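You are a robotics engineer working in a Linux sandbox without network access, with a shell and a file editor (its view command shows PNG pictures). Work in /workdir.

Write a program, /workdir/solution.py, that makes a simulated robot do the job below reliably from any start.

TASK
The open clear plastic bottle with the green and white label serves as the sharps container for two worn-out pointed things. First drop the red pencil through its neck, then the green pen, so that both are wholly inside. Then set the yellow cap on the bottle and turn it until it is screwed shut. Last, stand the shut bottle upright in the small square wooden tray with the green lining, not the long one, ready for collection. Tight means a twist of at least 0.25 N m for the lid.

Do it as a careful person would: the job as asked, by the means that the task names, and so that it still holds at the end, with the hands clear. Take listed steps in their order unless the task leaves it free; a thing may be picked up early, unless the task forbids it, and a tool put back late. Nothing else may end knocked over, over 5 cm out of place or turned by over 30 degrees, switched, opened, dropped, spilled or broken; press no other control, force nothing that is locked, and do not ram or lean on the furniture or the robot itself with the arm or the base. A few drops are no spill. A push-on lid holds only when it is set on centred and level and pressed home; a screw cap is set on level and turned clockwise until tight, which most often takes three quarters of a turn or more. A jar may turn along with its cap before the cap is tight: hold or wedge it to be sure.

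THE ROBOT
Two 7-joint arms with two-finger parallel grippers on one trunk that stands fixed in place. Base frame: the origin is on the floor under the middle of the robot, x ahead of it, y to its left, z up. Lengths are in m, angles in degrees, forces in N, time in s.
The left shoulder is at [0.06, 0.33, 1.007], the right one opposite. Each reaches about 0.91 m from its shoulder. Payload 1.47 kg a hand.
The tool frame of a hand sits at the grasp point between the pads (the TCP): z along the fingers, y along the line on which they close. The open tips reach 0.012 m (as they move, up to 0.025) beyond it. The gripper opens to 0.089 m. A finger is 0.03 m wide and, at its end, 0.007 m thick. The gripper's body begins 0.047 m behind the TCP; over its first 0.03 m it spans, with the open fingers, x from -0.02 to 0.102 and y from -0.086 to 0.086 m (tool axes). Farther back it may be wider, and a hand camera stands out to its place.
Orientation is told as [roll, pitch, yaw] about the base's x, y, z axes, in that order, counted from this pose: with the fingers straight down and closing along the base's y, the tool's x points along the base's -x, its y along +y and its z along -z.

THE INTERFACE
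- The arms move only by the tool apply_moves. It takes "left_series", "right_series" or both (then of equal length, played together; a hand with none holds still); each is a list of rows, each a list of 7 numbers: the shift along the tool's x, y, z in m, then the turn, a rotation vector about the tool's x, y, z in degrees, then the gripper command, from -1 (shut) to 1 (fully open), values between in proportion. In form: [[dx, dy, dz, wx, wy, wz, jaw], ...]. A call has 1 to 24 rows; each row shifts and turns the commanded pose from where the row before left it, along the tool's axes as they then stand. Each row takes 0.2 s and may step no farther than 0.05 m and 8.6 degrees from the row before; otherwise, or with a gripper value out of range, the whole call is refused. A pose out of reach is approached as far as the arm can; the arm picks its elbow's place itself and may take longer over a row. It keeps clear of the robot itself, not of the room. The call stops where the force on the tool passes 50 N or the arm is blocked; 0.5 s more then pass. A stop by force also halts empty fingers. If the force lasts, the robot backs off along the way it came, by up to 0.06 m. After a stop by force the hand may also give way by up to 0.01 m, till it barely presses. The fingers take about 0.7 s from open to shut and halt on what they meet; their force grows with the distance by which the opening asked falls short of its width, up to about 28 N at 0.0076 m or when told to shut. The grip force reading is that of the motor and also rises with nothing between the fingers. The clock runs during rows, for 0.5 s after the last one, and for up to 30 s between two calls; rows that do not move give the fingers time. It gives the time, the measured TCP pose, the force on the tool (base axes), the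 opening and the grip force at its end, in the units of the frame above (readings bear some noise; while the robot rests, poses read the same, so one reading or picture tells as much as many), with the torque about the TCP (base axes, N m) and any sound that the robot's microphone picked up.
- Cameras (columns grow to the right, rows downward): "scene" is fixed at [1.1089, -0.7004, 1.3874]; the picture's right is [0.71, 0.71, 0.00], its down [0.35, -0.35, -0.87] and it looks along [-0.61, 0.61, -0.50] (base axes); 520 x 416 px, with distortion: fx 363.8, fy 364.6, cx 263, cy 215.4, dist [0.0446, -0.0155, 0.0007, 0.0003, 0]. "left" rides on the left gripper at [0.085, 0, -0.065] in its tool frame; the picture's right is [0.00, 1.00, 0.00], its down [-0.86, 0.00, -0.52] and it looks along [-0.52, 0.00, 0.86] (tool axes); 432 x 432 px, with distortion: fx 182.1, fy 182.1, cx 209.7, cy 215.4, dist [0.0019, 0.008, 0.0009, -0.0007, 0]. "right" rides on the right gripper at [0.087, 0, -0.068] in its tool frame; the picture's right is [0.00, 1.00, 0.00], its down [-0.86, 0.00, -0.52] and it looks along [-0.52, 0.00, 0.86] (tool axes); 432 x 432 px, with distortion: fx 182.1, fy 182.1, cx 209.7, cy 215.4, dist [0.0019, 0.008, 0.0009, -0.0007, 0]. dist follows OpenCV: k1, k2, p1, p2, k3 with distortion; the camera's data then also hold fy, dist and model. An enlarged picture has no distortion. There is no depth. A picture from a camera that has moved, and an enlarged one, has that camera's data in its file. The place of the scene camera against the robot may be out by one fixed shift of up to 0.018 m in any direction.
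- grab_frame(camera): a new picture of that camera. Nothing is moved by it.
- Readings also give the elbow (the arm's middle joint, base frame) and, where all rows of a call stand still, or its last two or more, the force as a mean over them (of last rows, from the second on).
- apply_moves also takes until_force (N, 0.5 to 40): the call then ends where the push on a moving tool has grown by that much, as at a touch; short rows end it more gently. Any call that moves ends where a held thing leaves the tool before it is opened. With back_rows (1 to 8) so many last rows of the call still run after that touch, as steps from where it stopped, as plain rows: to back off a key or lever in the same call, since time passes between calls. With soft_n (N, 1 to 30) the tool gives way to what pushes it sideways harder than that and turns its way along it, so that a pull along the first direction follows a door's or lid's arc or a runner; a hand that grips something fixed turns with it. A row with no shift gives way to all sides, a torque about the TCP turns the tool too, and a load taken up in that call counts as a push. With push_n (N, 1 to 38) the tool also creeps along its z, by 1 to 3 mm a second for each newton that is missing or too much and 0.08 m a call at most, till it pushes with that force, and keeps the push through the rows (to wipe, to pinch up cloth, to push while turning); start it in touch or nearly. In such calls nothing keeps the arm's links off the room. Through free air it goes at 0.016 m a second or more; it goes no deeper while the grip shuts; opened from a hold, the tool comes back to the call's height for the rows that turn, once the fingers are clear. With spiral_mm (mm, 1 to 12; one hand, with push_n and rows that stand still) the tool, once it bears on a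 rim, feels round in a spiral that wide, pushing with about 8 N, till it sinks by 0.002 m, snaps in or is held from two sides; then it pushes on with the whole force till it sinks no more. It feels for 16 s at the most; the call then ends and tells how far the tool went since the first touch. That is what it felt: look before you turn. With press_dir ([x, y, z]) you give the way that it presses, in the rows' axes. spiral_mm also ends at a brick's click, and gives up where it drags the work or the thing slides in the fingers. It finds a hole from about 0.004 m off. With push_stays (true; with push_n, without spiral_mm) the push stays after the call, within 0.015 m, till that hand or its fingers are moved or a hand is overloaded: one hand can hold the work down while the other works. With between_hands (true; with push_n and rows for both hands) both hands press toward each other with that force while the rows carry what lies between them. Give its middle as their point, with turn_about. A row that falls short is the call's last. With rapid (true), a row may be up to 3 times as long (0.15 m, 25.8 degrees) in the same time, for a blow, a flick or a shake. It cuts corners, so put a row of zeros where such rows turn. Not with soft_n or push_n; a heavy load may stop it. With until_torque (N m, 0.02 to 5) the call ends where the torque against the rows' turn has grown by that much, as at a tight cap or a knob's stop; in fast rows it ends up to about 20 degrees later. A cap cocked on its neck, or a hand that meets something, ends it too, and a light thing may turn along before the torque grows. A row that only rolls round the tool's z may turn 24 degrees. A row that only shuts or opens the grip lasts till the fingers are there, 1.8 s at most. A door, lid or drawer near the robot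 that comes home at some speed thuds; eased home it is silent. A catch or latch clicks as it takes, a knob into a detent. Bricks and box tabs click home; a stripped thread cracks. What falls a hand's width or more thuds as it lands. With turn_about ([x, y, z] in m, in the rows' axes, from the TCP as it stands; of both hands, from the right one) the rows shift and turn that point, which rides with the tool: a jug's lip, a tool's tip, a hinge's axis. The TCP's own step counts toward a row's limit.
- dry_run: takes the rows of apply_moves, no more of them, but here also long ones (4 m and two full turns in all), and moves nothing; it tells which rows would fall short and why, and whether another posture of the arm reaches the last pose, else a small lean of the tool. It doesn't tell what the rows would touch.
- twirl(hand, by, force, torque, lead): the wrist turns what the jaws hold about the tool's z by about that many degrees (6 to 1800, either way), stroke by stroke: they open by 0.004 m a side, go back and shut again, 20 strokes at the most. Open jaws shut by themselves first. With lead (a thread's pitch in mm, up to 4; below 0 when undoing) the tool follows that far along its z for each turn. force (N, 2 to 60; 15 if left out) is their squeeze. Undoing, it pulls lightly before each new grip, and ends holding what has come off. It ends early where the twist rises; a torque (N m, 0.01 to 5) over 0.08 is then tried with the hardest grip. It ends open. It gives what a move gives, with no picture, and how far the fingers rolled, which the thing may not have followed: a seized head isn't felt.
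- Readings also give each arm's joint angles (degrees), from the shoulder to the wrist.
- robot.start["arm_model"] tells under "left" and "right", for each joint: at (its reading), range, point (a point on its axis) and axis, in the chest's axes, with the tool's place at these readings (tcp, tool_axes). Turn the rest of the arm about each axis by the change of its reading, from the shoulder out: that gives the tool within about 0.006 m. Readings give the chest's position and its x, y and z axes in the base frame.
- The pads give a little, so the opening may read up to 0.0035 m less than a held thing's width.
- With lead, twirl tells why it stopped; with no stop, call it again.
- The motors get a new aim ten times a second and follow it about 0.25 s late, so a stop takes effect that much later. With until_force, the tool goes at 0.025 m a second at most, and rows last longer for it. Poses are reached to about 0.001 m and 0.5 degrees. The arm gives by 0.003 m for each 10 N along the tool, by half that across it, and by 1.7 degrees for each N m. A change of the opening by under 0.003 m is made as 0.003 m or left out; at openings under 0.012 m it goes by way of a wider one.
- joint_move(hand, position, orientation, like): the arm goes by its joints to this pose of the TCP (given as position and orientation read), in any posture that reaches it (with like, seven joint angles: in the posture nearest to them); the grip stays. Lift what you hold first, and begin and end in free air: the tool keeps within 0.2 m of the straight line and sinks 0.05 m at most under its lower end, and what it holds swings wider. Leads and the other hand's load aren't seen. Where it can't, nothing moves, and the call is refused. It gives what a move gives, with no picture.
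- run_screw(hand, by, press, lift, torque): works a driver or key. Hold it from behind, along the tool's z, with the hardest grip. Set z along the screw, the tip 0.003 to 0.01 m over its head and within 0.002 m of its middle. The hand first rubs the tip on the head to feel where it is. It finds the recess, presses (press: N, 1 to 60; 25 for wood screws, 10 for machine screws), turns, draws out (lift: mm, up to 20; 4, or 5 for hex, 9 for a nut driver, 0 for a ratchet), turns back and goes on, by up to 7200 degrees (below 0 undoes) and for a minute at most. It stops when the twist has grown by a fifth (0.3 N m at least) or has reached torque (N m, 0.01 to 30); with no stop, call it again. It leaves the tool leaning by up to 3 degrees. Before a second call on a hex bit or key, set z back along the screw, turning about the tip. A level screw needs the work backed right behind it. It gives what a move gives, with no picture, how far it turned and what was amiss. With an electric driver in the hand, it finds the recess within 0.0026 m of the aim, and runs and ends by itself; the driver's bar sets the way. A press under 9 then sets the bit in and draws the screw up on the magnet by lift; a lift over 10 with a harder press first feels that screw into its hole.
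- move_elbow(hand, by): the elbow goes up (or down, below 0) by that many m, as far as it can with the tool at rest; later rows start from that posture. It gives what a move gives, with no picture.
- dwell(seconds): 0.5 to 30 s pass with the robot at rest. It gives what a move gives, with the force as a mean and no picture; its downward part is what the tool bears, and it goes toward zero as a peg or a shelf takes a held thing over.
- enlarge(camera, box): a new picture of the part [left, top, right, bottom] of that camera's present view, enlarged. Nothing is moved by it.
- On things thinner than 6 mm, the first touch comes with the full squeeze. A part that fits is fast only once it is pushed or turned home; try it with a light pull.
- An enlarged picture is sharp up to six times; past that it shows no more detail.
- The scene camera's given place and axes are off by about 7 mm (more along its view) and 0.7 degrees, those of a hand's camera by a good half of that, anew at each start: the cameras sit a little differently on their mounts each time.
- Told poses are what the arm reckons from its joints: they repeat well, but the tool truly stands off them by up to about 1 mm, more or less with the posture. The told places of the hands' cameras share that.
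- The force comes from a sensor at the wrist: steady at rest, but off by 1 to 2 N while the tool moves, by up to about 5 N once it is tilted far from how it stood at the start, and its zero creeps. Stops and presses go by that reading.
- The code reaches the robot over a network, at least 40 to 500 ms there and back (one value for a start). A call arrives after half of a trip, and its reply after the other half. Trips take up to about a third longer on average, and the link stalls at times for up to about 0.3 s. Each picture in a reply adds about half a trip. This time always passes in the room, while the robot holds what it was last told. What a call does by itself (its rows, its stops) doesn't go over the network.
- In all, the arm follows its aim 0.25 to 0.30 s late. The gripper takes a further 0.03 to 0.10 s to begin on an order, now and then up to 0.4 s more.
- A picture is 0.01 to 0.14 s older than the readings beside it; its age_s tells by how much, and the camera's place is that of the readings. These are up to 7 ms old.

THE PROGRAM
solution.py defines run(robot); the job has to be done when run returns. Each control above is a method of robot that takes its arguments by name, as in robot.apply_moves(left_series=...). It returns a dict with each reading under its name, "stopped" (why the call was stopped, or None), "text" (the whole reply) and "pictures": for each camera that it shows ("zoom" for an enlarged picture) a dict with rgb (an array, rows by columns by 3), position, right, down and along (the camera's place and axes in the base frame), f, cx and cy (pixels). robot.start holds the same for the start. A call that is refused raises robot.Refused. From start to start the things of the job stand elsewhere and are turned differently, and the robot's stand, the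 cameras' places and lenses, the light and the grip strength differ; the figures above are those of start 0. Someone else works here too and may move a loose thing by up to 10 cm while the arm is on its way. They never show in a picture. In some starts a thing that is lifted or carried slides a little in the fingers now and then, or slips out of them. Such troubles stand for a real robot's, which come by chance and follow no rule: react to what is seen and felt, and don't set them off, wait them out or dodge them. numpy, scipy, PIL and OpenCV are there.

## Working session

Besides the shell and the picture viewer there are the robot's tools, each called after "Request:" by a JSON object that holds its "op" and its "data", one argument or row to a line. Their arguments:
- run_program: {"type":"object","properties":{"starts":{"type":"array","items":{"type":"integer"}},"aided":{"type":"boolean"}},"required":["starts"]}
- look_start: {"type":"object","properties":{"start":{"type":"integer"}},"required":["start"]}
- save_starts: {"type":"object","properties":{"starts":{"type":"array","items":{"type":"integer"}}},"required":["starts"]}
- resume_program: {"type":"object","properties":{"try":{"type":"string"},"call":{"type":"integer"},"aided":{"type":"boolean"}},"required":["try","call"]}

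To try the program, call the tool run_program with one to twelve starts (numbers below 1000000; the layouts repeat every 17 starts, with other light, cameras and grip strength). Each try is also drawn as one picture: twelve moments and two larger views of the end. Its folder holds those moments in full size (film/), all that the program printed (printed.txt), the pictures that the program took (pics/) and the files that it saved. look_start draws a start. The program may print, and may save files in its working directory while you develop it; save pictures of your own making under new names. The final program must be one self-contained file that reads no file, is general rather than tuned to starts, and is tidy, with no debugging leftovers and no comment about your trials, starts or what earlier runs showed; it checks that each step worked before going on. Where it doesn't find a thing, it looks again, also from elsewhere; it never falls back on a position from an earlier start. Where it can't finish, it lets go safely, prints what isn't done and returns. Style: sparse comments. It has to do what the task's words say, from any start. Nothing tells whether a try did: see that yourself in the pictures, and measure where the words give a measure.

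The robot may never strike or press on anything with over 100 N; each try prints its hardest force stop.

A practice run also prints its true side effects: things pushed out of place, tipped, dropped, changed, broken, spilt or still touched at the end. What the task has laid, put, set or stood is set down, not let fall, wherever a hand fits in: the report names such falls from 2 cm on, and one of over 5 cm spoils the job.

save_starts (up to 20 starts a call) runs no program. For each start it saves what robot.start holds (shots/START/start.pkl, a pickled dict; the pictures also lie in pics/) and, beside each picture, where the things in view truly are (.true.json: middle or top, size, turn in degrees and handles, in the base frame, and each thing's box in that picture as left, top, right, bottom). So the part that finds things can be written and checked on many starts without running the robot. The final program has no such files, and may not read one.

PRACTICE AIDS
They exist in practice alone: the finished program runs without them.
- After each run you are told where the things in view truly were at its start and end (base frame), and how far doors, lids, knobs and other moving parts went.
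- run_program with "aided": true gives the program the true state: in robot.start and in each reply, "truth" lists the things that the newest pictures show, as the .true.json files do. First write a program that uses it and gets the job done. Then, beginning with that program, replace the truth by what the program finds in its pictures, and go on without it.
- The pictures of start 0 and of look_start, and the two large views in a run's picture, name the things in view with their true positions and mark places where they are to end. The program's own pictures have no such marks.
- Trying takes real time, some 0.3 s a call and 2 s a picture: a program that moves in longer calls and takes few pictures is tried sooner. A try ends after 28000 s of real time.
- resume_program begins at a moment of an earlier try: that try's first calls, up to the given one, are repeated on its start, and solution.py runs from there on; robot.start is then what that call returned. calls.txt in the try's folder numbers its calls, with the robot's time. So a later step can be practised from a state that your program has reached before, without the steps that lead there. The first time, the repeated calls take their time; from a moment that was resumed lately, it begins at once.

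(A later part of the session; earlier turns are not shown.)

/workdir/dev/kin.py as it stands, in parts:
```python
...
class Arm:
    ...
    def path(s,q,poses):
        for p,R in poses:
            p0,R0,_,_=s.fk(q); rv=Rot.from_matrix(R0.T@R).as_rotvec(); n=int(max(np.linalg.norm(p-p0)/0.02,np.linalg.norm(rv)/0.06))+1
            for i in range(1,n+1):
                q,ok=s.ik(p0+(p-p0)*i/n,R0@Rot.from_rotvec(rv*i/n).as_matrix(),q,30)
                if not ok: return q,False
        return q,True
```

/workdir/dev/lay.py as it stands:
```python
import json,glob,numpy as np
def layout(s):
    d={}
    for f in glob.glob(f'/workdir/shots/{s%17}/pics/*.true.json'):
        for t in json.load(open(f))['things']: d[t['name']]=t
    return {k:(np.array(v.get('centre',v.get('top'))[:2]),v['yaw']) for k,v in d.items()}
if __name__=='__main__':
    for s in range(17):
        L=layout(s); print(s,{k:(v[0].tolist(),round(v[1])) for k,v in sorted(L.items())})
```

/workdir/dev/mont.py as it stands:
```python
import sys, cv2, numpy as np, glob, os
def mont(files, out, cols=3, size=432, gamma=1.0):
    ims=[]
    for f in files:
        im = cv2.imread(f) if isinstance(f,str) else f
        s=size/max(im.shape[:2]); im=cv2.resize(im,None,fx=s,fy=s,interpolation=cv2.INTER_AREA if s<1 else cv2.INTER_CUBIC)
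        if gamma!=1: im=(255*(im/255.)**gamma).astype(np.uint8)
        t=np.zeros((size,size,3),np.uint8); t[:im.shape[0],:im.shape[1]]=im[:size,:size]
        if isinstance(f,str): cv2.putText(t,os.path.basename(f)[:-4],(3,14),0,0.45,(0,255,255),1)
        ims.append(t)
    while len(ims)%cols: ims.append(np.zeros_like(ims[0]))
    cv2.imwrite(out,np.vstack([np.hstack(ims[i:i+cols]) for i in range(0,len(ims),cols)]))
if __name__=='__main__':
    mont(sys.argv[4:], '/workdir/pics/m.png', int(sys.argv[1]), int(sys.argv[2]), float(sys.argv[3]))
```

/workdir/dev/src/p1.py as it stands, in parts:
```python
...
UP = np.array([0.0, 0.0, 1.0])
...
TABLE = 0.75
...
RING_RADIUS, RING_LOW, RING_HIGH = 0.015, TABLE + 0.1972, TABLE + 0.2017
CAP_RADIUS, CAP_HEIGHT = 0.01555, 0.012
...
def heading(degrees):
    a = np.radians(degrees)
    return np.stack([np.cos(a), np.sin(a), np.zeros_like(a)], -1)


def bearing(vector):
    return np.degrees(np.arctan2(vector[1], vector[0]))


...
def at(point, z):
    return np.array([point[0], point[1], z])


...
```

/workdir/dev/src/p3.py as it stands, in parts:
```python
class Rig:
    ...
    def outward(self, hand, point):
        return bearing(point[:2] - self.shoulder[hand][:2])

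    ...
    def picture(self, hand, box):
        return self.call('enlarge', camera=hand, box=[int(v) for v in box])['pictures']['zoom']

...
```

```bash
cd /workdir/dev/src && cat > p2.py <<'E'

class View:
    """An undistorted picture with its camera's corrected place."""

    def __init__(self, picture, mount, white):
        self.picture = picture
        axes = np.array([picture[k] for k in ('right', 'down', 'along')], float).T
        self.eye = picture['position'] + axes @ mount[:3]
        self.axes = axes @ Rotation.from_rotvec(mount[3:]).as_matrix()
        self.rgb = picture['rgb'].astype(np.float32) / white.astype(np.float32)

    def project(self, points):
        seen = (points - self.eye) @ self.axes
        depth = np.maximum(seen[..., 2:], 1e-3)
        return self.picture['f'] * seen[..., :2] / depth + [self.picture['cx'], self.picture['cy']]

    def shows(self, points):
        pixels = self.project(points)
        return np.all((pixels > 1) & (pixels < self.rgb.shape[0] - 2), -1)

    def sample(self, image, points):
        """The image's values at a two-dimensional array of points in the room."""
        return cv2.remap(image, self.project(points).astype(np.float32), None, cv2.INTER_LINEAR,
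                         borderMode=cv2.BORDER_REPLICATE)


def level_grid(low, high, z, step):
    x, y = np.meshgrid(np.arange(low[0], high[0], step), np.arange(low[1], high[1], step), indexing='ij')
    return np.stack([x, y, np.full_like(x, z)], -1)
E
cd /workdir; cat > dev/ld.py <<'E'
import json,glob,cv2,numpy as np,sys,os
sys.path.insert(0,'/workdir/dev')
from lay import layout
np.set_printoptions(precision=3,suppress=True,linewidth=200)
def load(f):
    j=json.load(open(f[:-4]+'.json')); j={k:(np.array(v) if isinstance(v,list) else v) for k,v in j.items()}
    j['rgb']=cv2.imread(f)[:,:,::-1].copy(); j['file']=f; return j
def zooms(run): return [load(f) for f in sorted(glob.glob(f'/workdir/runs/{run}/pics/*_zoom.png'))]
def white(run,h):
    b=np.median(load(f'/workdir/runs/{run}/pics/000_{h}.png')['rgb'][400:,130:300].reshape(-1,3),0)+1.0; return b/b[1]
def src(g,*parts):
    for p in parts: exec(compile(open(f'/workdir/dev/src/{p}.py').read(),p+'.py','exec'),g)
E
cat > dev/t1.py <<'E'
from ld import *
src(globals(),'p1','p2')
import time
def feats(v):
    g=level_grid((0.15,-0.7),(1.15,0.7),TABLE,0.001)
    ok=v.shows(g); i,j=np.nonzero(ok); sl=np.s_[i.min():i.max(),j.min():j.max()]; g=g[sl]; ok=ok[sl]
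    grey=np.log(v.sample(v.rgb.mean(2),g)+8); grey=np.clip((grey-np.median(grey[ok]))*90+110,0,255).astype(np.uint8)
    kp,de=cv2.SIFT_create(600,contrastThreshold=0.02).detectAndCompute(grey,cv2.erode(ok.astype(np.uint8),np.ones((15,15))))
    P=g[0,0]+0.001*np.array([[k.pt[1]-.25,k.pt[0]-.25,0] for k in kp])
    r=(P-v.eye)@v.axes
    return r/np.linalg.norm(r,axis=1)[:,None],de
for s in (0,2,7,14):
  run=f'008_start{s}'; Z=zooms(run)
  for h,o in (('left',0),('right',2)):
    t=time.time()
    V=[View(Z[4*k+o+i],np.zeros(6),white(run,h)) for k in range(4) for i in range(2)]
    F=[feats(v) for v in V]; M=[]
    for a,b in itertools.combinations(range(8),2):
        if a//2==b//2: continue
        for m,n in cv2.BFMatcher().knnMatch(F[a][1],F[b][1],k=2):
            if m.distance<0.75*n.distance: M.append((a,b,F[a][0][m.queryIdx],F[b][0][m.trainIdx]))
    A,B,ra,rb=(np.array(x) for x in zip(*M))
    E0=np.array([v.eye for v in V]); X=np.array([v.axes for v in V])
    def tri(m):
        E=E0+X@m[:3]; R=X@Rotation.from_rotvec(m[3:]).as_matrix()
        da=np.einsum('nij,nj->ni',R[A],ra); db=np.einsum('nij,nj->ni',R[B],rb); n=np.cross(da,db); l=np.linalg.norm(n,axis=1); base=E[B]-E[A]
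        ta=(np.cross(base,db)*n).sum(1)/l**2
        return (base*n).sum(1)/l, E[A]+da*ta[:,None], ta
    e,P,ta=tri(np.zeros(6)); ok=(abs(e)<0.02)&(ta>0.15)&(P[:,2]>0.7)&(P[:,2]<0.9)
    A,B,ra,rb=A[ok],B[ok],ra[ok],rb[ok]
    pr=np.r_[[0.003]*3,[0.005]*3]
    m=np.zeros(6)
    for sc in (0.004,0.001,0.0005):
        m=least_squares(lambda m:np.r_[tri(m)[0]/sc,m/pr],m,loss='cauchy',x_scale=pr).x
    e,P,ta=tri(m); g=abs(e)<0.001
    print(s,h,len(M),ok.sum(),g.sum(),m[:3]*1e3,np.degrees(m[3:]),'mad',np.median(abs(e))*1e3,round(time.time()-t,1))
    print('   zhist',np.histogram(P[g,2],np.arange(0.744,0.766,0.001))[0], [int((g&(A//2==a)&(B//2==b)).sum()) for a,b in itertools.combinations(range(4),2)])
E
cd dev; python3 t1.py
```

```text
0 left 838 429 322 [ 2.115  0.613 -8.319] [-0.114  0.497 -0.052] mad 0.38324080482488676 1.4
   zhist [17  6  6  6  2  3  9  3 10  9 19 21  6  7 10  7  8 11 10 21 13  7] [44, 64, 49, 56, 35, 74]
0 right 1245 644 500 [-0.177  0.467  3.342] [-0.08  -0.137 -0.381] mad 0.3649024345558077 1.4
   zhist [ 0  1  0  2  5  7  6  5  4  6  3 10  5  6  0  6  4  6  7  9  8  5] [112, 89, 99, 62, 46, 92]
2 left 849 401 290 [1.871 0.952 5.574] [ 0.28  -0.101  0.193] mad 0.4276578238099827 1.3
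   zhist [ 2  1  0  2  7  5 10 11 21 11 10  9 13  9 13  7 10  9 10  8  8  4] [48, 47, 55, 50, 32, 58]
2 right 1002 550 433 [ 0.359  4.985 -5.754] [ 0.007  0.223 -0.076] mad 0.383749936000053 1.4
   zhist [ 0  0  0  0  0  0  3  0  0  3  0  3  2  0  1  3  4  8 10  5  4  5] [80, 72, 67, 80, 36, 98]
7 left 840 439 300 [1.885 3.916 4.031] [-0.015  0.323  0.26 ] mad 0.5599937014229169 1.6
   zhist [ 1  2  4  2  6 11 15 15 20 16  8  4  8  8 11  7  6  2 10  7 10 17] [36, 55, 43, 71, 27, 68]
7 right 1180 683 577 [2.276 1.122 2.21 ] [ 0.06   0.087 -0.517] mad 0.3075503251165133 1.5
   zhist [ 3  1  8 17  3  2  4  7  9 10  8  4  5  5  4  8  4  6 12 18 32 19] [129, 118, 87, 94, 45, 104]
14 left 592 334 254 [ 0.493 -2.572 -3.705] [ 0.1    0.259 -0.124] mad 0.38578408645811013 1.4
   zhist [ 5  8 14 16  5  4  9  7  6  7  7  6  5  7  6 11 21 14  7  7 10  9] [38, 43, 36, 72, 8, 57]
14 right 1091 621 504 [ 1.778 -2.566 -2.619] [0.437 0.252 0.412] mad 0.32659782622989536 1.5
   zhist [ 0  0  0  1  1  3  6 17  5  7  5  6 12 10  9  3 12  1  9 16  8  9] [126, 95, 77, 86, 28, 92]
```

```bash
cd /workdir; python3 - <<'E'
import pickle,cv2,sys,numpy as np
sys.path.insert(0,'dev'); from mont import mont
L=pickle.load(open('runs/004_start0/log.pkl','rb'))
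print([(i,l[0],l[1]) for i,l in enumerate(L)])
L2=pickle.load(open('runs/002_start0/log.pkl','rb'))
print([(i,l[0],l[1]) for i,l in enumerate(L2)])
ims=[l[2]['rgb'][:,:,::-1].copy() for l in L if l[0] in('cap','capheld','capover')]+[l[2]['rgb'][:,:,::-1].copy() for l in L2 if 'cap' in l[0] or 'tray' in l[0]]
mont(ims,'pics/m.png',4,400,0.6)
E
```

```text
[(0, 'neck', 'left'), (1, 'moved', 'left'), (2, 'obs', 'left'), (3, 'pencil_over', 'left'), (4, 'pencil_over', 'leftz'), (5, 'pencil_in', 'leftz'), (6, 'pencil_dropped', 'leftz'), (7, 'pencil_dropped', 'right'), (8, 'pen_over', 'left'), (9, 'pen_over', 'leftz'), (10, 'pen_in', 'leftz'), (11, 'pen_dropped', 'leftz'), (12, 'pen_dropped', 'right'), (13, 'cap', 'left'), (14, 'capheld', 'left'), (15, 'capover', 'left'), (16, 'capover', 'leftz'), (17, 'hold', 'scenez')]
[(0, 'bottle', 'scenez'), (1, 'above', 'left'), (2, 'neck', 'leftz'), (3, 'above2', 'left'), (4, 'neck2', 'leftz'), (5, 'above3', 'left'), (6, 'neck3', 'leftz'), (7, 'tray', 'left'), (8, 'all', 'leftz'), (9, 'pencil', 'right'), (10, 'pencil', 'rightz'), (11, 'pen', 'right'), (12, 'pen', 'rightz'), (13, 'shut', 'right'), (14, 'half', 'right'), (15, 'hand', 'scenez')]
```

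View /workdir/pics/m.png

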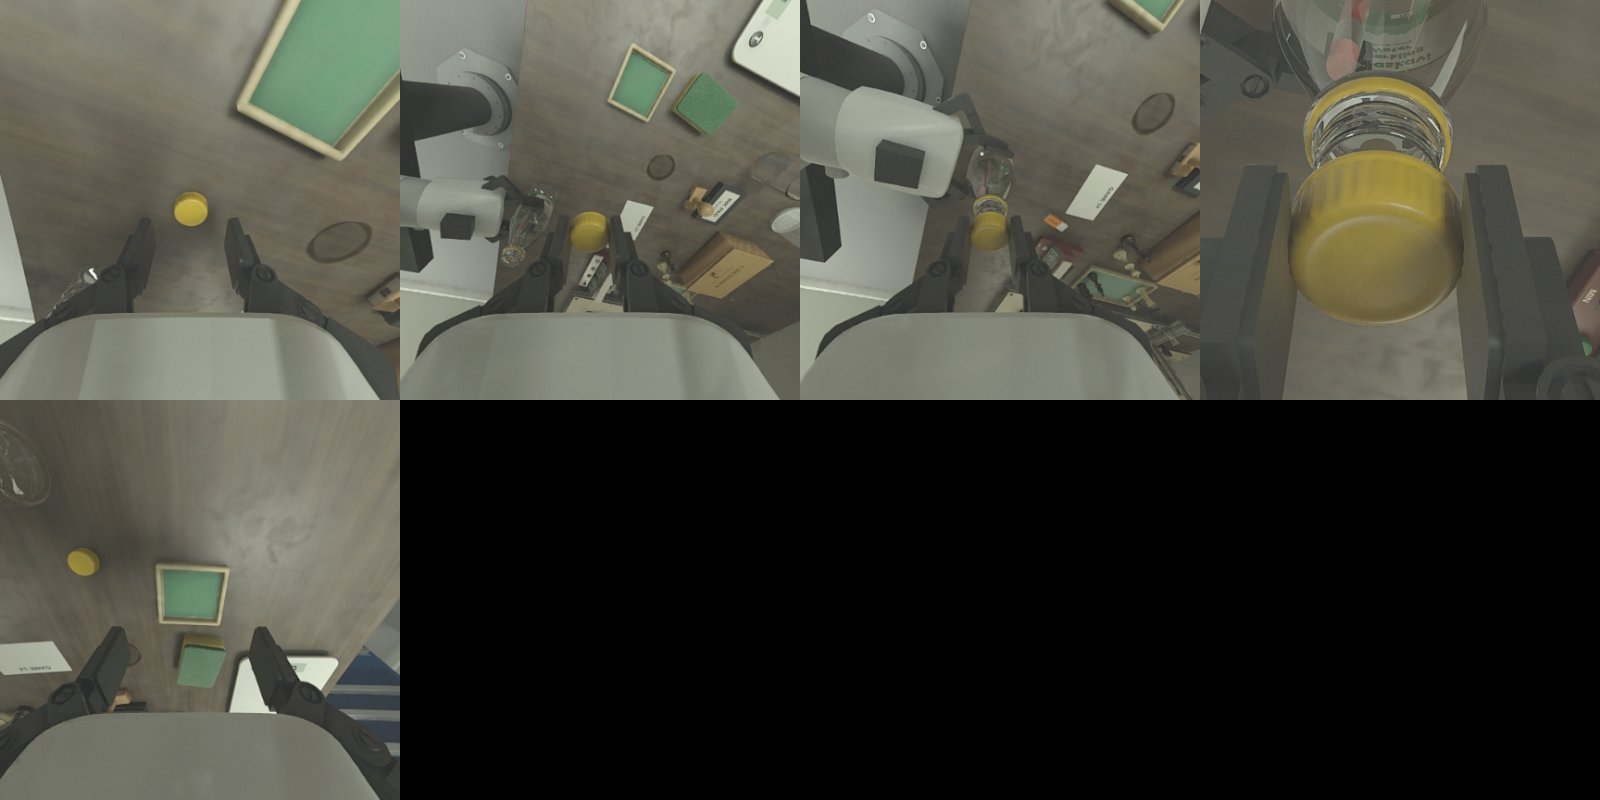

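```bash
cd /workdir/dev/src && cat > p2.py <<'E'

class View:
    """An undistorted picture with its camera's corrected place and its colour maps."""

    def __init__(self, picture, mount, white):
        self.picture = picture
        axes = np.array([picture[k] for k in ('right', 'down', 'along')], float).T
        self.eye = picture['position'] + axes @ mount[:3]
        self.axes = axes @ Rotation.from_rotvec(mount[3:]).as_matrix()
        rgb = cv2.GaussianBlur((picture['rgb'] / white).astype(np.float32), (0, 0), 0.7)
        r, g, b = cv2.split(rgb)
        self.light = np.log(rgb.mean(2) + 6)
        level = np.maximum(r, g) + 8
        self.colour = {'yellow': (np.minimum(r, g) - b - np.maximum(r - 1.4 * g, 0)) / level,
                       'red': (r - g - np.abs(g - b)) / level,
                       'green': (g - np.maximum(r, b)) / level}

    def project(self, points):
        seen = (points - self.eye) @ self.axes
        depth = np.maximum(seen[..., 2:], 1e-3)
        return self.picture['f'] * seen[..., :2] / depth + [self.picture['cx'], self.picture['cy']]

    def shows(self, points):
        pixels = self.project(points)
        return np.all((pixels > 1) & (pixels < len(self.light) - 2), -1)

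    def sample(self, image, points):
        """The image's values at a two-dimensional array of points in the room."""
        pixels = self.project(points).astype(np.float32)
        return np.vstack([cv2.remap(image, part, None, cv2.INTER_LINEAR, borderMode=cv2.BORDER_REPLICATE)
                          for part in np.array_split(pixels, len(pixels) // 30000 + 1)])

    def pixel_size(self, point):
        return np.linalg.norm(point - self.eye) / self.picture['f']


def level_grid(area, z, step):
    x, y = np.meshgrid(np.arange(*area[0], step), np.arange(*area[1], step), indexing='ij')
    return np.stack([x, y, np.full_like(x, z)], -1)


def around(point, reach):
    return [(point[0] - reach, point[0] + reach), (point[1] - reach, point[1] + reach)]


def fit_outline(view, image, outline, guess, spans):
    """Fits outline(parameters) -> (points, outward normals) to where the image falls off outward.

    Gives the parameters and the share of the outline that lies on a clear edge.
    """
    for span in spans:
        points, normals = outline(guess)
        pixel = view.pixel_size(points[0])
        span = max(span, 2.5 * pixel)
        steps = np.linspace(-span, span, 61)
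        profiles = view.sample(image, points[:, None] + steps[:, None] * normals[:, None])
        fall = -ndimage.gaussian_filter1d(profiles, 4, axis=1, order=1, mode='nearest')
        edges = points + steps[fall.argmax(1), None] * normals
        weight = np.clip(fall.max(1) / 0.006, 0, 1) * view.shows(points)
        scale = max(span / 6, pixel / 2)

        def misfit(parameters, start=guess):
            off = ((outline(parameters)[0] - edges) * normals).sum(1) / scale
            return np.r_[weight * off, 10 * (parameters - start)]

        guess = least_squares(misfit, guess, loss='cauchy', x_scale=0.001).x
    return guess, np.mean((np.abs(misfit(guess)[:len(weight)]) < 2) & (weight > 0.6))


def near_arc(view, centres, radius, z, spread, count):
    """Points and outward normals on the camera's side of level circles."""
    facing = bearing((view.eye - centres).T)
    normals = heading(np.asarray(facing)[..., None] + np.linspace(-spread, spread, count))
    return (centres * [1, 1, 0] + z * UP)[..., None, :] + radius * normals, normals


def fit_round(view, centre, radius, z):
    """The centre of a yellow cylinder from the near arc of its lower edge, or None."""
    normals = near_arc(view, centre, radius, z, 88, 45)[1]
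    found, share = fit_outline(view, view.colour['yellow'], lambda c: (at(c, z) + radius * normals, normals),
                               centre[:2], (0.004, 0.002, 0.0012))
    view.share = share  #dbg
    return at(found, z) if share > 0.5 else None


def ring_scores(view, centres):
    yellow = view.colour['yellow']
    band = view.sample(yellow, near_arc(view, centres, RING_RADIUS - 0.0005, (RING_LOW + RING_HIGH) / 2, 100, 20)[0])
    beyond = view.sample(yellow, near_arc(view, centres, RING_RADIUS + 0.004, RING_LOW - 0.001, 100, 20)[0])
    contrast = (band - np.maximum(beyond, 0.05)).reshape(-1, 5, 4).mean(2)
    return (contrast.mean(1) + contrast.min(1)) / 2


def cap_scores(view, centres):
    yellow = view.colour['yellow']
    face = view.sample(yellow, near_arc(view, centres, 0.6 * CAP_RADIUS, TABLE + CAP_HEIGHT, 160, 9)[0])
    beyond, normals = near_arc(view, centres, CAP_RADIUS + 0.005, TABLE, 165, 12)
    beyond[:, [0, 1, 2, 9, 10, 11], 2] += CAP_HEIGHT
    return (face.mean(1) + face.min(1)) / 2 - np.sort(np.maximum(view.sample(yellow, beyond), 0.05), 1)[:, 6:].mean(1)


def best_place(views, scores, area, z, step):
    """The place whose two best views agree most with a yellow pattern, its score and its best view."""
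    grid = level_grid(area, z, step).reshape(-1, 3)
    table = np.zeros((len(views), len(grid)))
    for view, line in zip(views, table):
        size = 2 * int(0.017 / view.pixel_size(grid.mean(0))) + 3
        close = view.sample(cv2.dilate(view.colour['yellow'], np.ones((size, size))), grid[None].swapaxes(0, 1))[:, 0]
        worth = view.shows(grid) & (close > 0.25)
        if worth.any():
            line[worth] = scores(view, grid[worth])
    best = np.sort(table, 0)[-2:].sum(0).argmax()
    return grid[best], table[:, best].max(), views[table[:, best].argmax()]


def find_ring(views, area):
    """The bottle's axis, from the yellow ring on its neck."""
    place, score, view = best_place(views, ring_scores, area, RING_LOW, 0.0015)
    view.score = score  #dbg
    find_ring.dbg = (place, score, view)  #dbg
    return fit_round(view, place, RING_RADIUS, RING_LOW) if score > 0.1 else None


def find_cap(views, area):
    place, score, view = best_place(views, cap_scores, area, TABLE, 0.0025)
    find_cap.dbg = (place, score, view)  #dbg
    return fit_round(view, place, CAP_RADIUS, TABLE) if score > 0.25 else None
E
cd /workdir; cat > dev/t2.py <<'E'
from ld import *
src(globals(),'p1','p2')
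import time
AREA=[(0.38,0.86),(-0.6,0.55)]
for s in (0,2,7,14):
  run=f'008_start{s}'; Z=zooms(run); L=layout(s); B=L['water bottle'][0]
  hs=['left','left','right','right']*4+['left','left','right','left','left','left']
  V=[View(z,np.zeros(6),white(run,h)) for z,h in zip(Z,hs)]
  t=time.time(); r=find_ring(V[:4],AREA); c=find_cap(V[:4],AREA); print(s,'ALL',r[:2]-B,find_ring.dbg[1],c,find_cap.dbg[1],time.time()-t)
  C=np.round((c[:2]-[.58,.12])/.05)*.05+[.58,.12]
  for i,v in enumerate(V):
    o=f'{i:2d} {hs[i][0]} '
    for f,T,z in ((find_ring,B,RING_LOW),(find_cap,C,TABLE)):
        r=f([v],AREA); vis=v.shows(at(T,z)); p,sc,_=f.dbg
        o+=f"| vis {int(vis)} sc {sc:.2f} sh {getattr(v,'share',0):.2f} d {str(None if r is None else np.round((r[:2]-T)*1e3,1)):16s}"
    if s in (7,) or i>15: print(o)
E
cd dev; python3 t2.py
```

```text
0 ALL [ 0.002 -0.   ] 0.20426809787750244 [0.582 0.165 0.75 ] 0.43829330801963806 0.4467658996582031
16 l | vis 1 sc 0.37 sh 0.71 d [-0.7 -4.9]     | vis 0 sc 0.10 sh 0.71 d None            
17 l | vis 1 sc 0.31 sh 0.67 d [-1.6 -4.6]     | vis 0 sc 0.16 sh 0.67 d None            
18 r | vis 1 sc 0.14 sh 0.98 d [ 0.3 -7.9]     | vis 0 sc 0.00 sh 0.98 d None            
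19 l | vis 1 sc 0.27 sh 0.76 d [-1.9 -4.6]     | vis 1 sc 0.15 sh 0.76 d None            
20 l | vis 1 sc 0.29 sh 0.71 d [-0.7 -3.1]     | vis 1 sc 0.07 sh 0.71 d None            
21 l | vis 1 sc 0.20 sh 0.87 d [-2.7  4.9]     | vis 0 sc 0.05 sh 0.87 d None            
2 ALL [ 0.001 -0.004] 0.26876184344291687 [0.632 0.119 0.75 ] 0.4610784947872162 0.3708531856536865
16 l | vis 1 sc 0.36 sh 0.71 d [ 1.  -3.9]     | vis 0 sc 0.00 sh 0.71 d None            
17 l | vis 1 sc 0.34 sh 0.49 d None            | vis 0 sc 0.00 sh 0.49 d None            
18 r | vis 1 sc 0.12 sh 0.69 d [-0.6 -3.2]     | vis 0 sc 0.00 sh 0.69 d None            
19 l | vis 1 sc 0.30 sh 0.60 d [-0.7 -3.8]     | vis 0 sc 0.00 sh 0.60 d None            
20 l | vis 1 sc 0.21 sh 0.60 d [ 0.7 -1. ]     | vis 0 sc 0.06 sh 0.60 d None            
21 l | vis 1 sc 0.25 sh 0.80 d [-0.7  1.5]     | vis 0 sc 0.04 sh 0.80 d None            
7 ALL [ 0.    -0.003] 0.2567313313484192 [0.626 0.166 0.75 ] 0.4234817624092102 0.3334028720855713
 0 l | vis 1 sc 0.23 sh 0.96 d [-5. -3.]       | vis 1 sc 0.37 sh 0.82 d [-4.  -3.9]     
 1 l | vis 0 sc 0.13 sh 0.62 d [131.9 234.3]   | vis 1 sc 0.42 sh 0.78 d [-3.9 -4.5]     
 2 r | vis 0 sc 0.02 sh 0.00 d None            | vis 0 sc 0.01 sh 0.00 d None            
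 3 r | vis 1 sc 0.26 sh 0.93 d [ 0.  -3.4]     | vis 1 sc 0.18 sh 0.93 d None            
 4 l | vis 0 sc 0.18 sh 0.47 d None            | vis 1 sc 0.31 sh 0.93 d [ 5.3 -2.8]     
 5 l | vis 1 sc 0.25 sh 0.76 d [ 2.6 -4. ]     | vis 1 sc 0.17 sh 0.76 d None            
 6 r | vis 0 sc 0.00 sh 0.00 d None            | vis 0 sc 0.00 sh 0.00 d None            
 7 r | vis 0 sc 0.05 sh 0.00 d None            | vis 0 sc 0.00 sh 0.00 d None            
 8 l | vis 0 sc 0.08 sh 0.00 d None            | vis 1 sc 0.45 sh 0.87 d [5.2 7.4]       
 9 l | vis 0 sc 0.08 sh 0.00 d None            | vis 1 sc 0.41 sh 0.84 d [5.1 7.5]       
10 r | vis 0 sc 0.08 sh 0.00 d None            | vis 1 sc 0.39 sh 1.00 d [3.8 0.9]       
11 r | vis 0 sc 0.04 sh 0.00 d None            | vis 0 sc 0.00 sh 0.00 d None            
12 l | vis 0 sc 0.09 sh 0.00 d None            | vis 1 sc 0.46 sh 0.73 d [-4.2  6.3]     
13 l | vis 0 sc 0.09 sh 0.00 d None            | vis 1 sc 0.47 sh 0.78 d [-4.  6.]       
14 r | vis 0 sc 0.05 sh 0.00 d None            | vis 0 sc 0.00 sh 0.00 d None            
15 r | vis 0 sc 0.00 sh 0.00 d None            | vis 0 sc 0.00 sh 0.00 d None            
16 l | vis 1 sc 0.33 sh 0.62 d [-8.9 -1.5]     | vis 0 sc 0.14 sh 0.62 d None            
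17 l | vis 1 sc 0.31 sh 0.64 d [-9.6 -1.2]     | vis 0 sc 0.13 sh 0.64 d None            
18 r | vis 1 sc 0.09 sh 0.00 d None            | vis 0 sc 0.00 sh 0.00 d None            
19 l | vis 1 sc 0.27 sh 0.73 d [-9.9 -1.1]     | vis 1 sc 0.44 sh 0.98 d [-8.8 -5.3]     
20 l | vis 1 sc 0.25 sh 0.76 d [-3.3 -3.1]     | vis 0 sc 0.16 sh 0.76 d None            
21 l | vis 1 sc 0.33 sh 0.76 d [1.8 6.9]       | vis 0 sc 0.07 sh 0.76 d None            
14 ALL [ 0.002 -0.006] 0.2396446019411087 [0.635 0.218 0.75 ] 0.38514193892478943 0.3184778690338135
16 l | vis 1 sc 0.33 sh 0.60 d [ 7.  -2.1]     | vis 0 sc 0.00 sh 0.60 d None            
17 l | vis 1 sc 0.33 sh 0.60 d [ 7.3 -2.2]     | vis 0 sc 0.00 sh 0.60 d None            
18 r | vis 1 sc 0.13 sh 0.93 d [ -0.4 -10.1]   | vis 0 sc 0.00 sh 0.93 d None            
19 l | vis 1 sc 0.29 sh 0.67 d [ 7.7 -2.1]     | vis 0 sc 0.11 sh 0.67 d None            
20 l | vis 1 sc 0.32 sh 0.84 d [4.2 1.8]       | vis 0 sc 0.14 sh 0.84 d None            
21 l | vis 1 sc 0.36 sh 0.84 d [-1.7  0. ]     | vis 0 sc 0.05 sh 0.84 d None            
```

```bash
cd /workdir; cat > dev/t3.py <<'E'
from ld import *
src(globals(),'p1','p2')
from mont import mont
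ims=[]
for s,idx in ((7,(16,20,21,5)),(2,(16,20,21,18)),(14,(16,20,21,0))):
  run=f'008_start{s}'; Z=zooms(run); L=layout(s); B=L['water bottle'][0]
  hs=['left','left','right','right']*4+['left','left','right','left','left','left']
  for i in idx:
    v=View(Z[i],np.zeros(6),white(run,hs[i])); r=find_ring([v],around(B,0.03))
    if r is None: r=find_ring.dbg[0]
    c=v.project(r); h=0.022/v.pixel_size(r); k=150/h
    M=np.array([[k,0,150-k*c[0]],[0,k,150-k*c[1]]])
    a=cv2.warpAffine((255*(Z[i]['rgb'][:,:,::-1]/255)**.6).astype(np.uint8),M,(300,300),flags=cv2.INTER_CUBIC)
    b=cv2.cvtColor(np.clip(cv2.warpAffine(v.colour['yellow'],M,(300,300),flags=cv2.INTER_CUBIC)*350,0,255).astype(np.uint8),8)
    for p in v.project(near_arc(v,r,RING_RADIUS,RING_LOW,88,23)[0]): cv2.circle(b,tuple(np.round((M@[*p,1])*16).astype(int)),16,(0,0,255),-1,16,4)
    ims+=[a,b]
mont(ims,'/workdir/pics/m.png',6,300)
E
cd dev; python3 t3.py
```

```text
(no output)
```

View /workdir/pics/m.png

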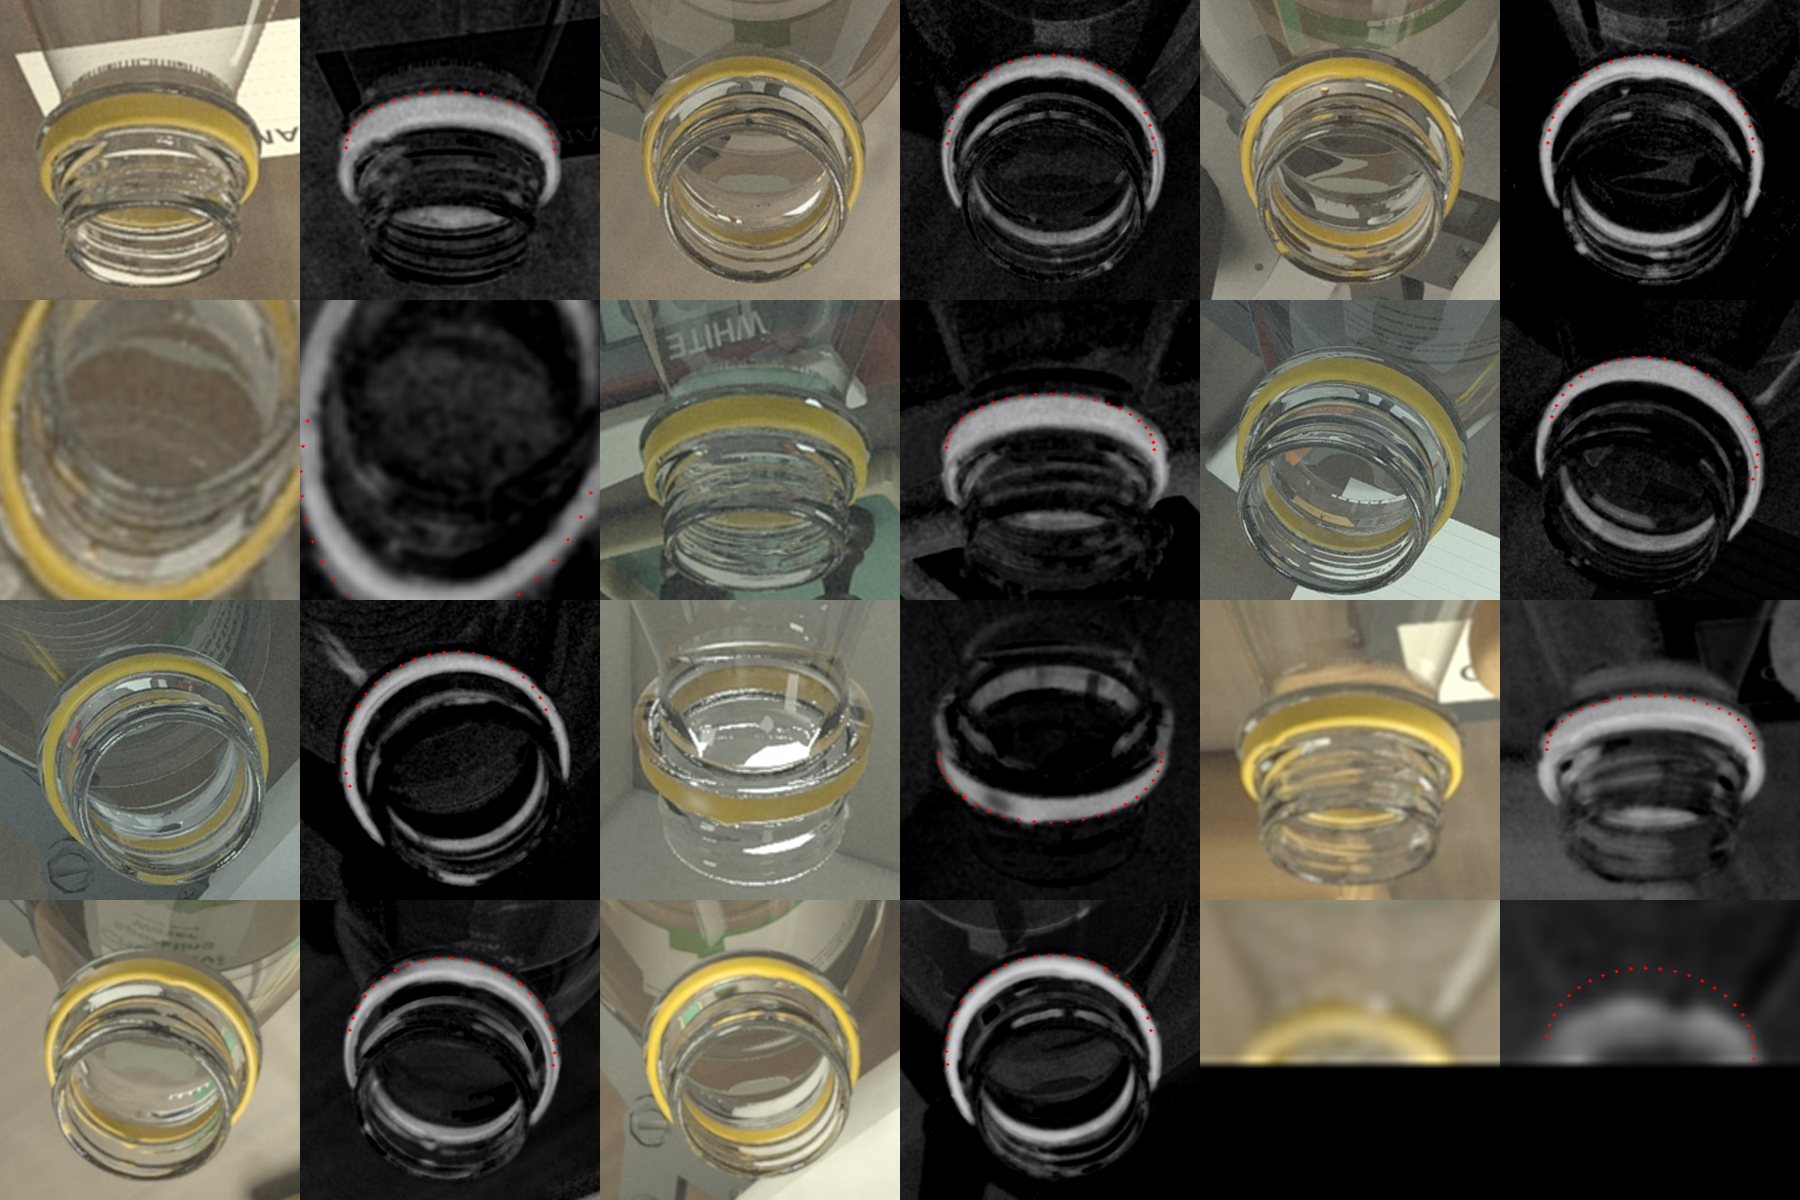

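```bash
cd /workdir; cat > dev/t4.py <<'E'
from ld import *
src(globals(),'p1','p2')
RING_RADIUS=0.0157
def fit3(view,centre,radius,z):
    normals=near_arc(view,centre,radius,z,88,45)[1]
    f,share=fit_outline(view,view.colour['yellow'],lambda c:(at(c,z)+c[2]*normals,normals),np.r_[centre[:2],radius],(0.003,0.002,0.0012))
    return f,share
hs=['left','left','right','right']*4+['left','left','right','left','left','left']
OBS={}
for s in (0,2,7,14):
  run=f'008_start{s}'; Z=zooms(run); L=layout(s); B=L['water bottle'][0]; C={0:(.58,.17),2:(.63,.12),7:(.63,.17),14:(.63,.22)}[s]
  V=[View(z,np.zeros(6),white(run,h)) for z,h in zip(Z,hs)]; obs=[]
  for i,v in enumerate(V):
    if hs[i]!='left': continue
    for k,(f,T,z,R) in enumerate(((find_ring,B,RING_LOW,RING_RADIUS),(find_cap,C,TABLE,CAP_RADIUS))):
        if not v.shows(at(T,z)+0.02*heading(np.arange(0,360,45))).all(): continue
        r=f([v],around(T,0.015))
        if r is None: continue
        p,sh=fit3(v,r,R,z)
        ray=(at(p,z)-v.eye)@v.axes
        obs.append((i,k+(2 if k==0 and i>=20 else 0),v,ray,p[2],z,T,sh))
  pr=np.r_[[0.003]*3,[0.005]*3]
  def hit(o,m,dz=0):
    i,k,v,ray,rad,z,T,sh=o; e=v.eye+v.axes@m[:3]; d=v.axes@Rotation.from_rotvec(m[3:6]).apply(ray); t=(z+(dz if k!=1 else 0)-e[2])/d[2]; return e+t*d,rad*t,d/np.linalg.norm(d)
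  def res(x):
    out=[x[:6]/pr,[x[12]/0.002]]
    for o in obs:
        p,rad,d=hit(o,x,x[12]); e=np.r_[p[:2]-o[6]-x[6+2*o[1]:8+2*o[1]],0]; out.append(np.cross(e,d)/(0.0004+0.3*o[2].pixel_size(p)))
    return np.concatenate(out)
  x=least_squares(res,np.zeros(13),loss='soft_l1',x_scale=0.001).x
  print(s,x[:3]*1e3,np.degrees(x[3:6]),'obj',x[6:12]*1e3,'dz',x[12]*1e3)
  for o in obs:
    p,rad,d=hit(o,x,x[12]); print('   ',o[0],'rcR'[o[1]],np.round((p[:2]-o[6])*1e3,1),'rad %.2f sh %.2f elev %.0f range %.2f px %.2f'%(rad*1e3,o[7],-np.degrees(np.arcsin(d[2])),np.linalg.norm(o[3]),1e3*o[2].pixel_size(p)))
E
cd dev; python3 t4.py
```

```text
0 [ 2.635  1.979 -8.887] [ 0.066  0.453 -0.116] obj [-0.296  0.28   1.275  0.315 -1.957  0.769] dz -0.9202774894575013
    0 r [0.1 0.5] rad 17.06 sh 1.00 elev 80 range 0.29 px 0.90
    0 c [ 1.7 -0.1] rad 17.65 sh 1.00 elev 78 range 0.50 px 1.52
    1 c [1.3 0.2] rad 17.57 sh 1.00 elev 78 range 0.50 px 1.52
    4 c [0.9 0.1] rad 16.76 sh 1.00 elev 80 range 0.40 px 1.22
    5 r [-0.8  0.8] rad 16.66 sh 1.00 elev 73 range 0.20 px 0.63
    5 c [1.  0.1] rad 16.76 sh 1.00 elev 80 range 0.40 px 1.22
    8 c [1.3 0.7] rad 17.27 sh 1.00 elev 80 range 0.43 px 1.32
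    9 c [1.2 0.6] rad 17.33 sh 1.00 elev 80 range 0.43 px 1.32
    12 c [1.7 0.6] rad 17.52 sh 0.84 elev 72 range 0.47 px 1.45
    16 r [ 1.3 -0.4] rad 16.00 sh 0.73 elev 31 range 0.28 px 0.26
    17 r [-0.5  0.2] rad 15.36 sh 0.69 elev 31 range 0.28 px 0.56
    19 r [-1.1  0.5] rad 15.02 sh 0.73 elev 31 range 0.28 px 0.64
    20 R [-2.2  0.6] rad 15.16 sh 0.87 elev 63 range 0.18 px 0.16
    21 R [-1.8  0.9] rad 15.56 sh 0.89 elev 62 range 0.18 px 0.17
2 [ 1.114 -1.245  0.539] [-0.013  0.087  0.047] obj [ 0.604 -1.237  2.252 -0.929  0.18  -0.133] dz 0.04098729819346686
    0 c [ 3.3 -1.2] rad 18.03 sh 1.00 elev 71 range 0.51 px 1.57
    4 c [ 2.6 -1.1] rad 17.36 sh 1.00 elev 78 range 0.40 px 1.24
    9 c [ 0.6 -2.5] rad 17.33 sh 1.00 elev 76 range 0.44 px 1.35
    12 c [2.3 0. ] rad 15.99 sh 0.96 elev 65 range 0.50 px 1.53
    13 c [1.9 0.1] rad 16.11 sh 0.87 elev 65 range 0.50 px 1.53
    16 r [ 1.2 -1.4] rad 16.20 sh 0.78 elev 30 range 0.28 px 0.26
    17 r [-0.4 -0.8] rad 16.32 sh 0.80 elev 31 range 0.28 px 0.56
    19 r [ 0.6 -1.3] rad 16.90 sh 0.73 elev 30 range 0.28 px 0.64
    20 R [ 0.2 -0.1] rad 16.06 sh 0.98 elev 55 range 0.17 px 0.16
    21 R [ 0.2 -0.1] rad 15.74 sh 0.91 elev 66 range 0.19 px 0.17
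7 [2.835 3.083 5.152] [0.132 0.158 0.384] obj [-1.38   1.48   1.592  1.049 -0.89   2.002] dz -0.31012339640299574
    0 r [-1.7  2.6] rad 15.85 sh 0.98 elev 60 range 0.34 px 1.02
    0 c [1.7 1.3] rad 18.17 sh 1.00 elev 73 range 0.51 px 1.56
    1 c [1.8 1. ] rad 18.15 sh 1.00 elev 73 range 0.51 px 1.56
    4 c [1.9 0.9] rad 16.83 sh 1.00 elev 76 range 0.41 px 1.25
    5 r [-1.2  1. ] rad 15.72 sh 0.78 elev 63 range 0.22 px 0.67
    8 c [1.4 1.7] rad 17.28 sh 1.00 elev 83 range 0.43 px 1.32
    9 c [1.4 1.6] rad 17.33 sh 1.00 elev 83 range 0.43 px 1.32
    12 c [1.8 0.6] rad 18.22 sh 0.98 elev 70 range 0.48 px 1.48
    13 c [1.9 0.5] rad 18.11 sh 1.00 elev 70 range 0.48 px 1.48
    16 r [-0.7  1.4] rad 15.80 sh 0.78 elev 32 range 0.27 px 0.26
    17 r [-1.5  1.3] rad 15.82 sh 0.69 elev 32 range 0.27 px 0.56
    19 r [-2.3  1.8] rad 15.23 sh 0.73 elev 32 range 0.27 px 0.63
    19 c [-0.6  0.4] rad 16.45 sh 0.96 elev 44 range 0.49 px 1.13
    20 R [-0.9  2.1] rad 15.60 sh 0.84 elev 63 range 0.18 px 0.17
    21 R [-0.9  1.9] rad 15.70 sh 0.87 elev 63 range 0.18 px 0.17
14 [ 0.952 -1.296 -2.286] [ 0.455  0.161 -0.039] obj [1.988 0.778 1.913 0.952 1.176 0.738] dz -0.5095441880027409
    0 c [2.2 0.7] rad 18.51 sh 1.00 elev 72 range 0.51 px 1.56
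    1 c [2.  0.4] rad 18.18 sh 1.00 elev 73 range 0.51 px 1.56
    4 r [1.7 0.6] rad 16.68 sh 0.96 elev 46 range 0.28 px 0.85
    8 c [1.5 1. ] rad 18.38 sh 1.00 elev 87 range 0.43 px 1.31
    9 r [2.  0.6] rad 16.97 sh 1.00 elev 68 range 0.25 px 0.77
    9 c [1.6 1. ] rad 18.35 sh 1.00 elev 87 range 0.43 px 1.31
    12 c [2.2 1.1] rad 18.09 sh 1.00 elev 74 range 0.47 px 1.44
    13 c [2.  1.4] rad 17.93 sh 1.00 elev 74 range 0.47 px 1.44
    16 r [1.5 0.8] rad 15.88 sh 0.84 elev 30 range 0.29 px 0.26
    17 r [2.5 0.6] rad 16.46 sh 0.64 elev 30 range 0.29 px 0.56
    19 r [2.5 1.2] rad 15.95 sh 0.58 elev 30 range 0.29 px 0.64
    20 R [1.2 0.6] rad 15.33 sh 0.82 elev 58 range 0.18 px 0.16
    21 R [1.2 0.8] rad 15.31 sh 0.87 elev 64 range 0.19 px 0.17
```

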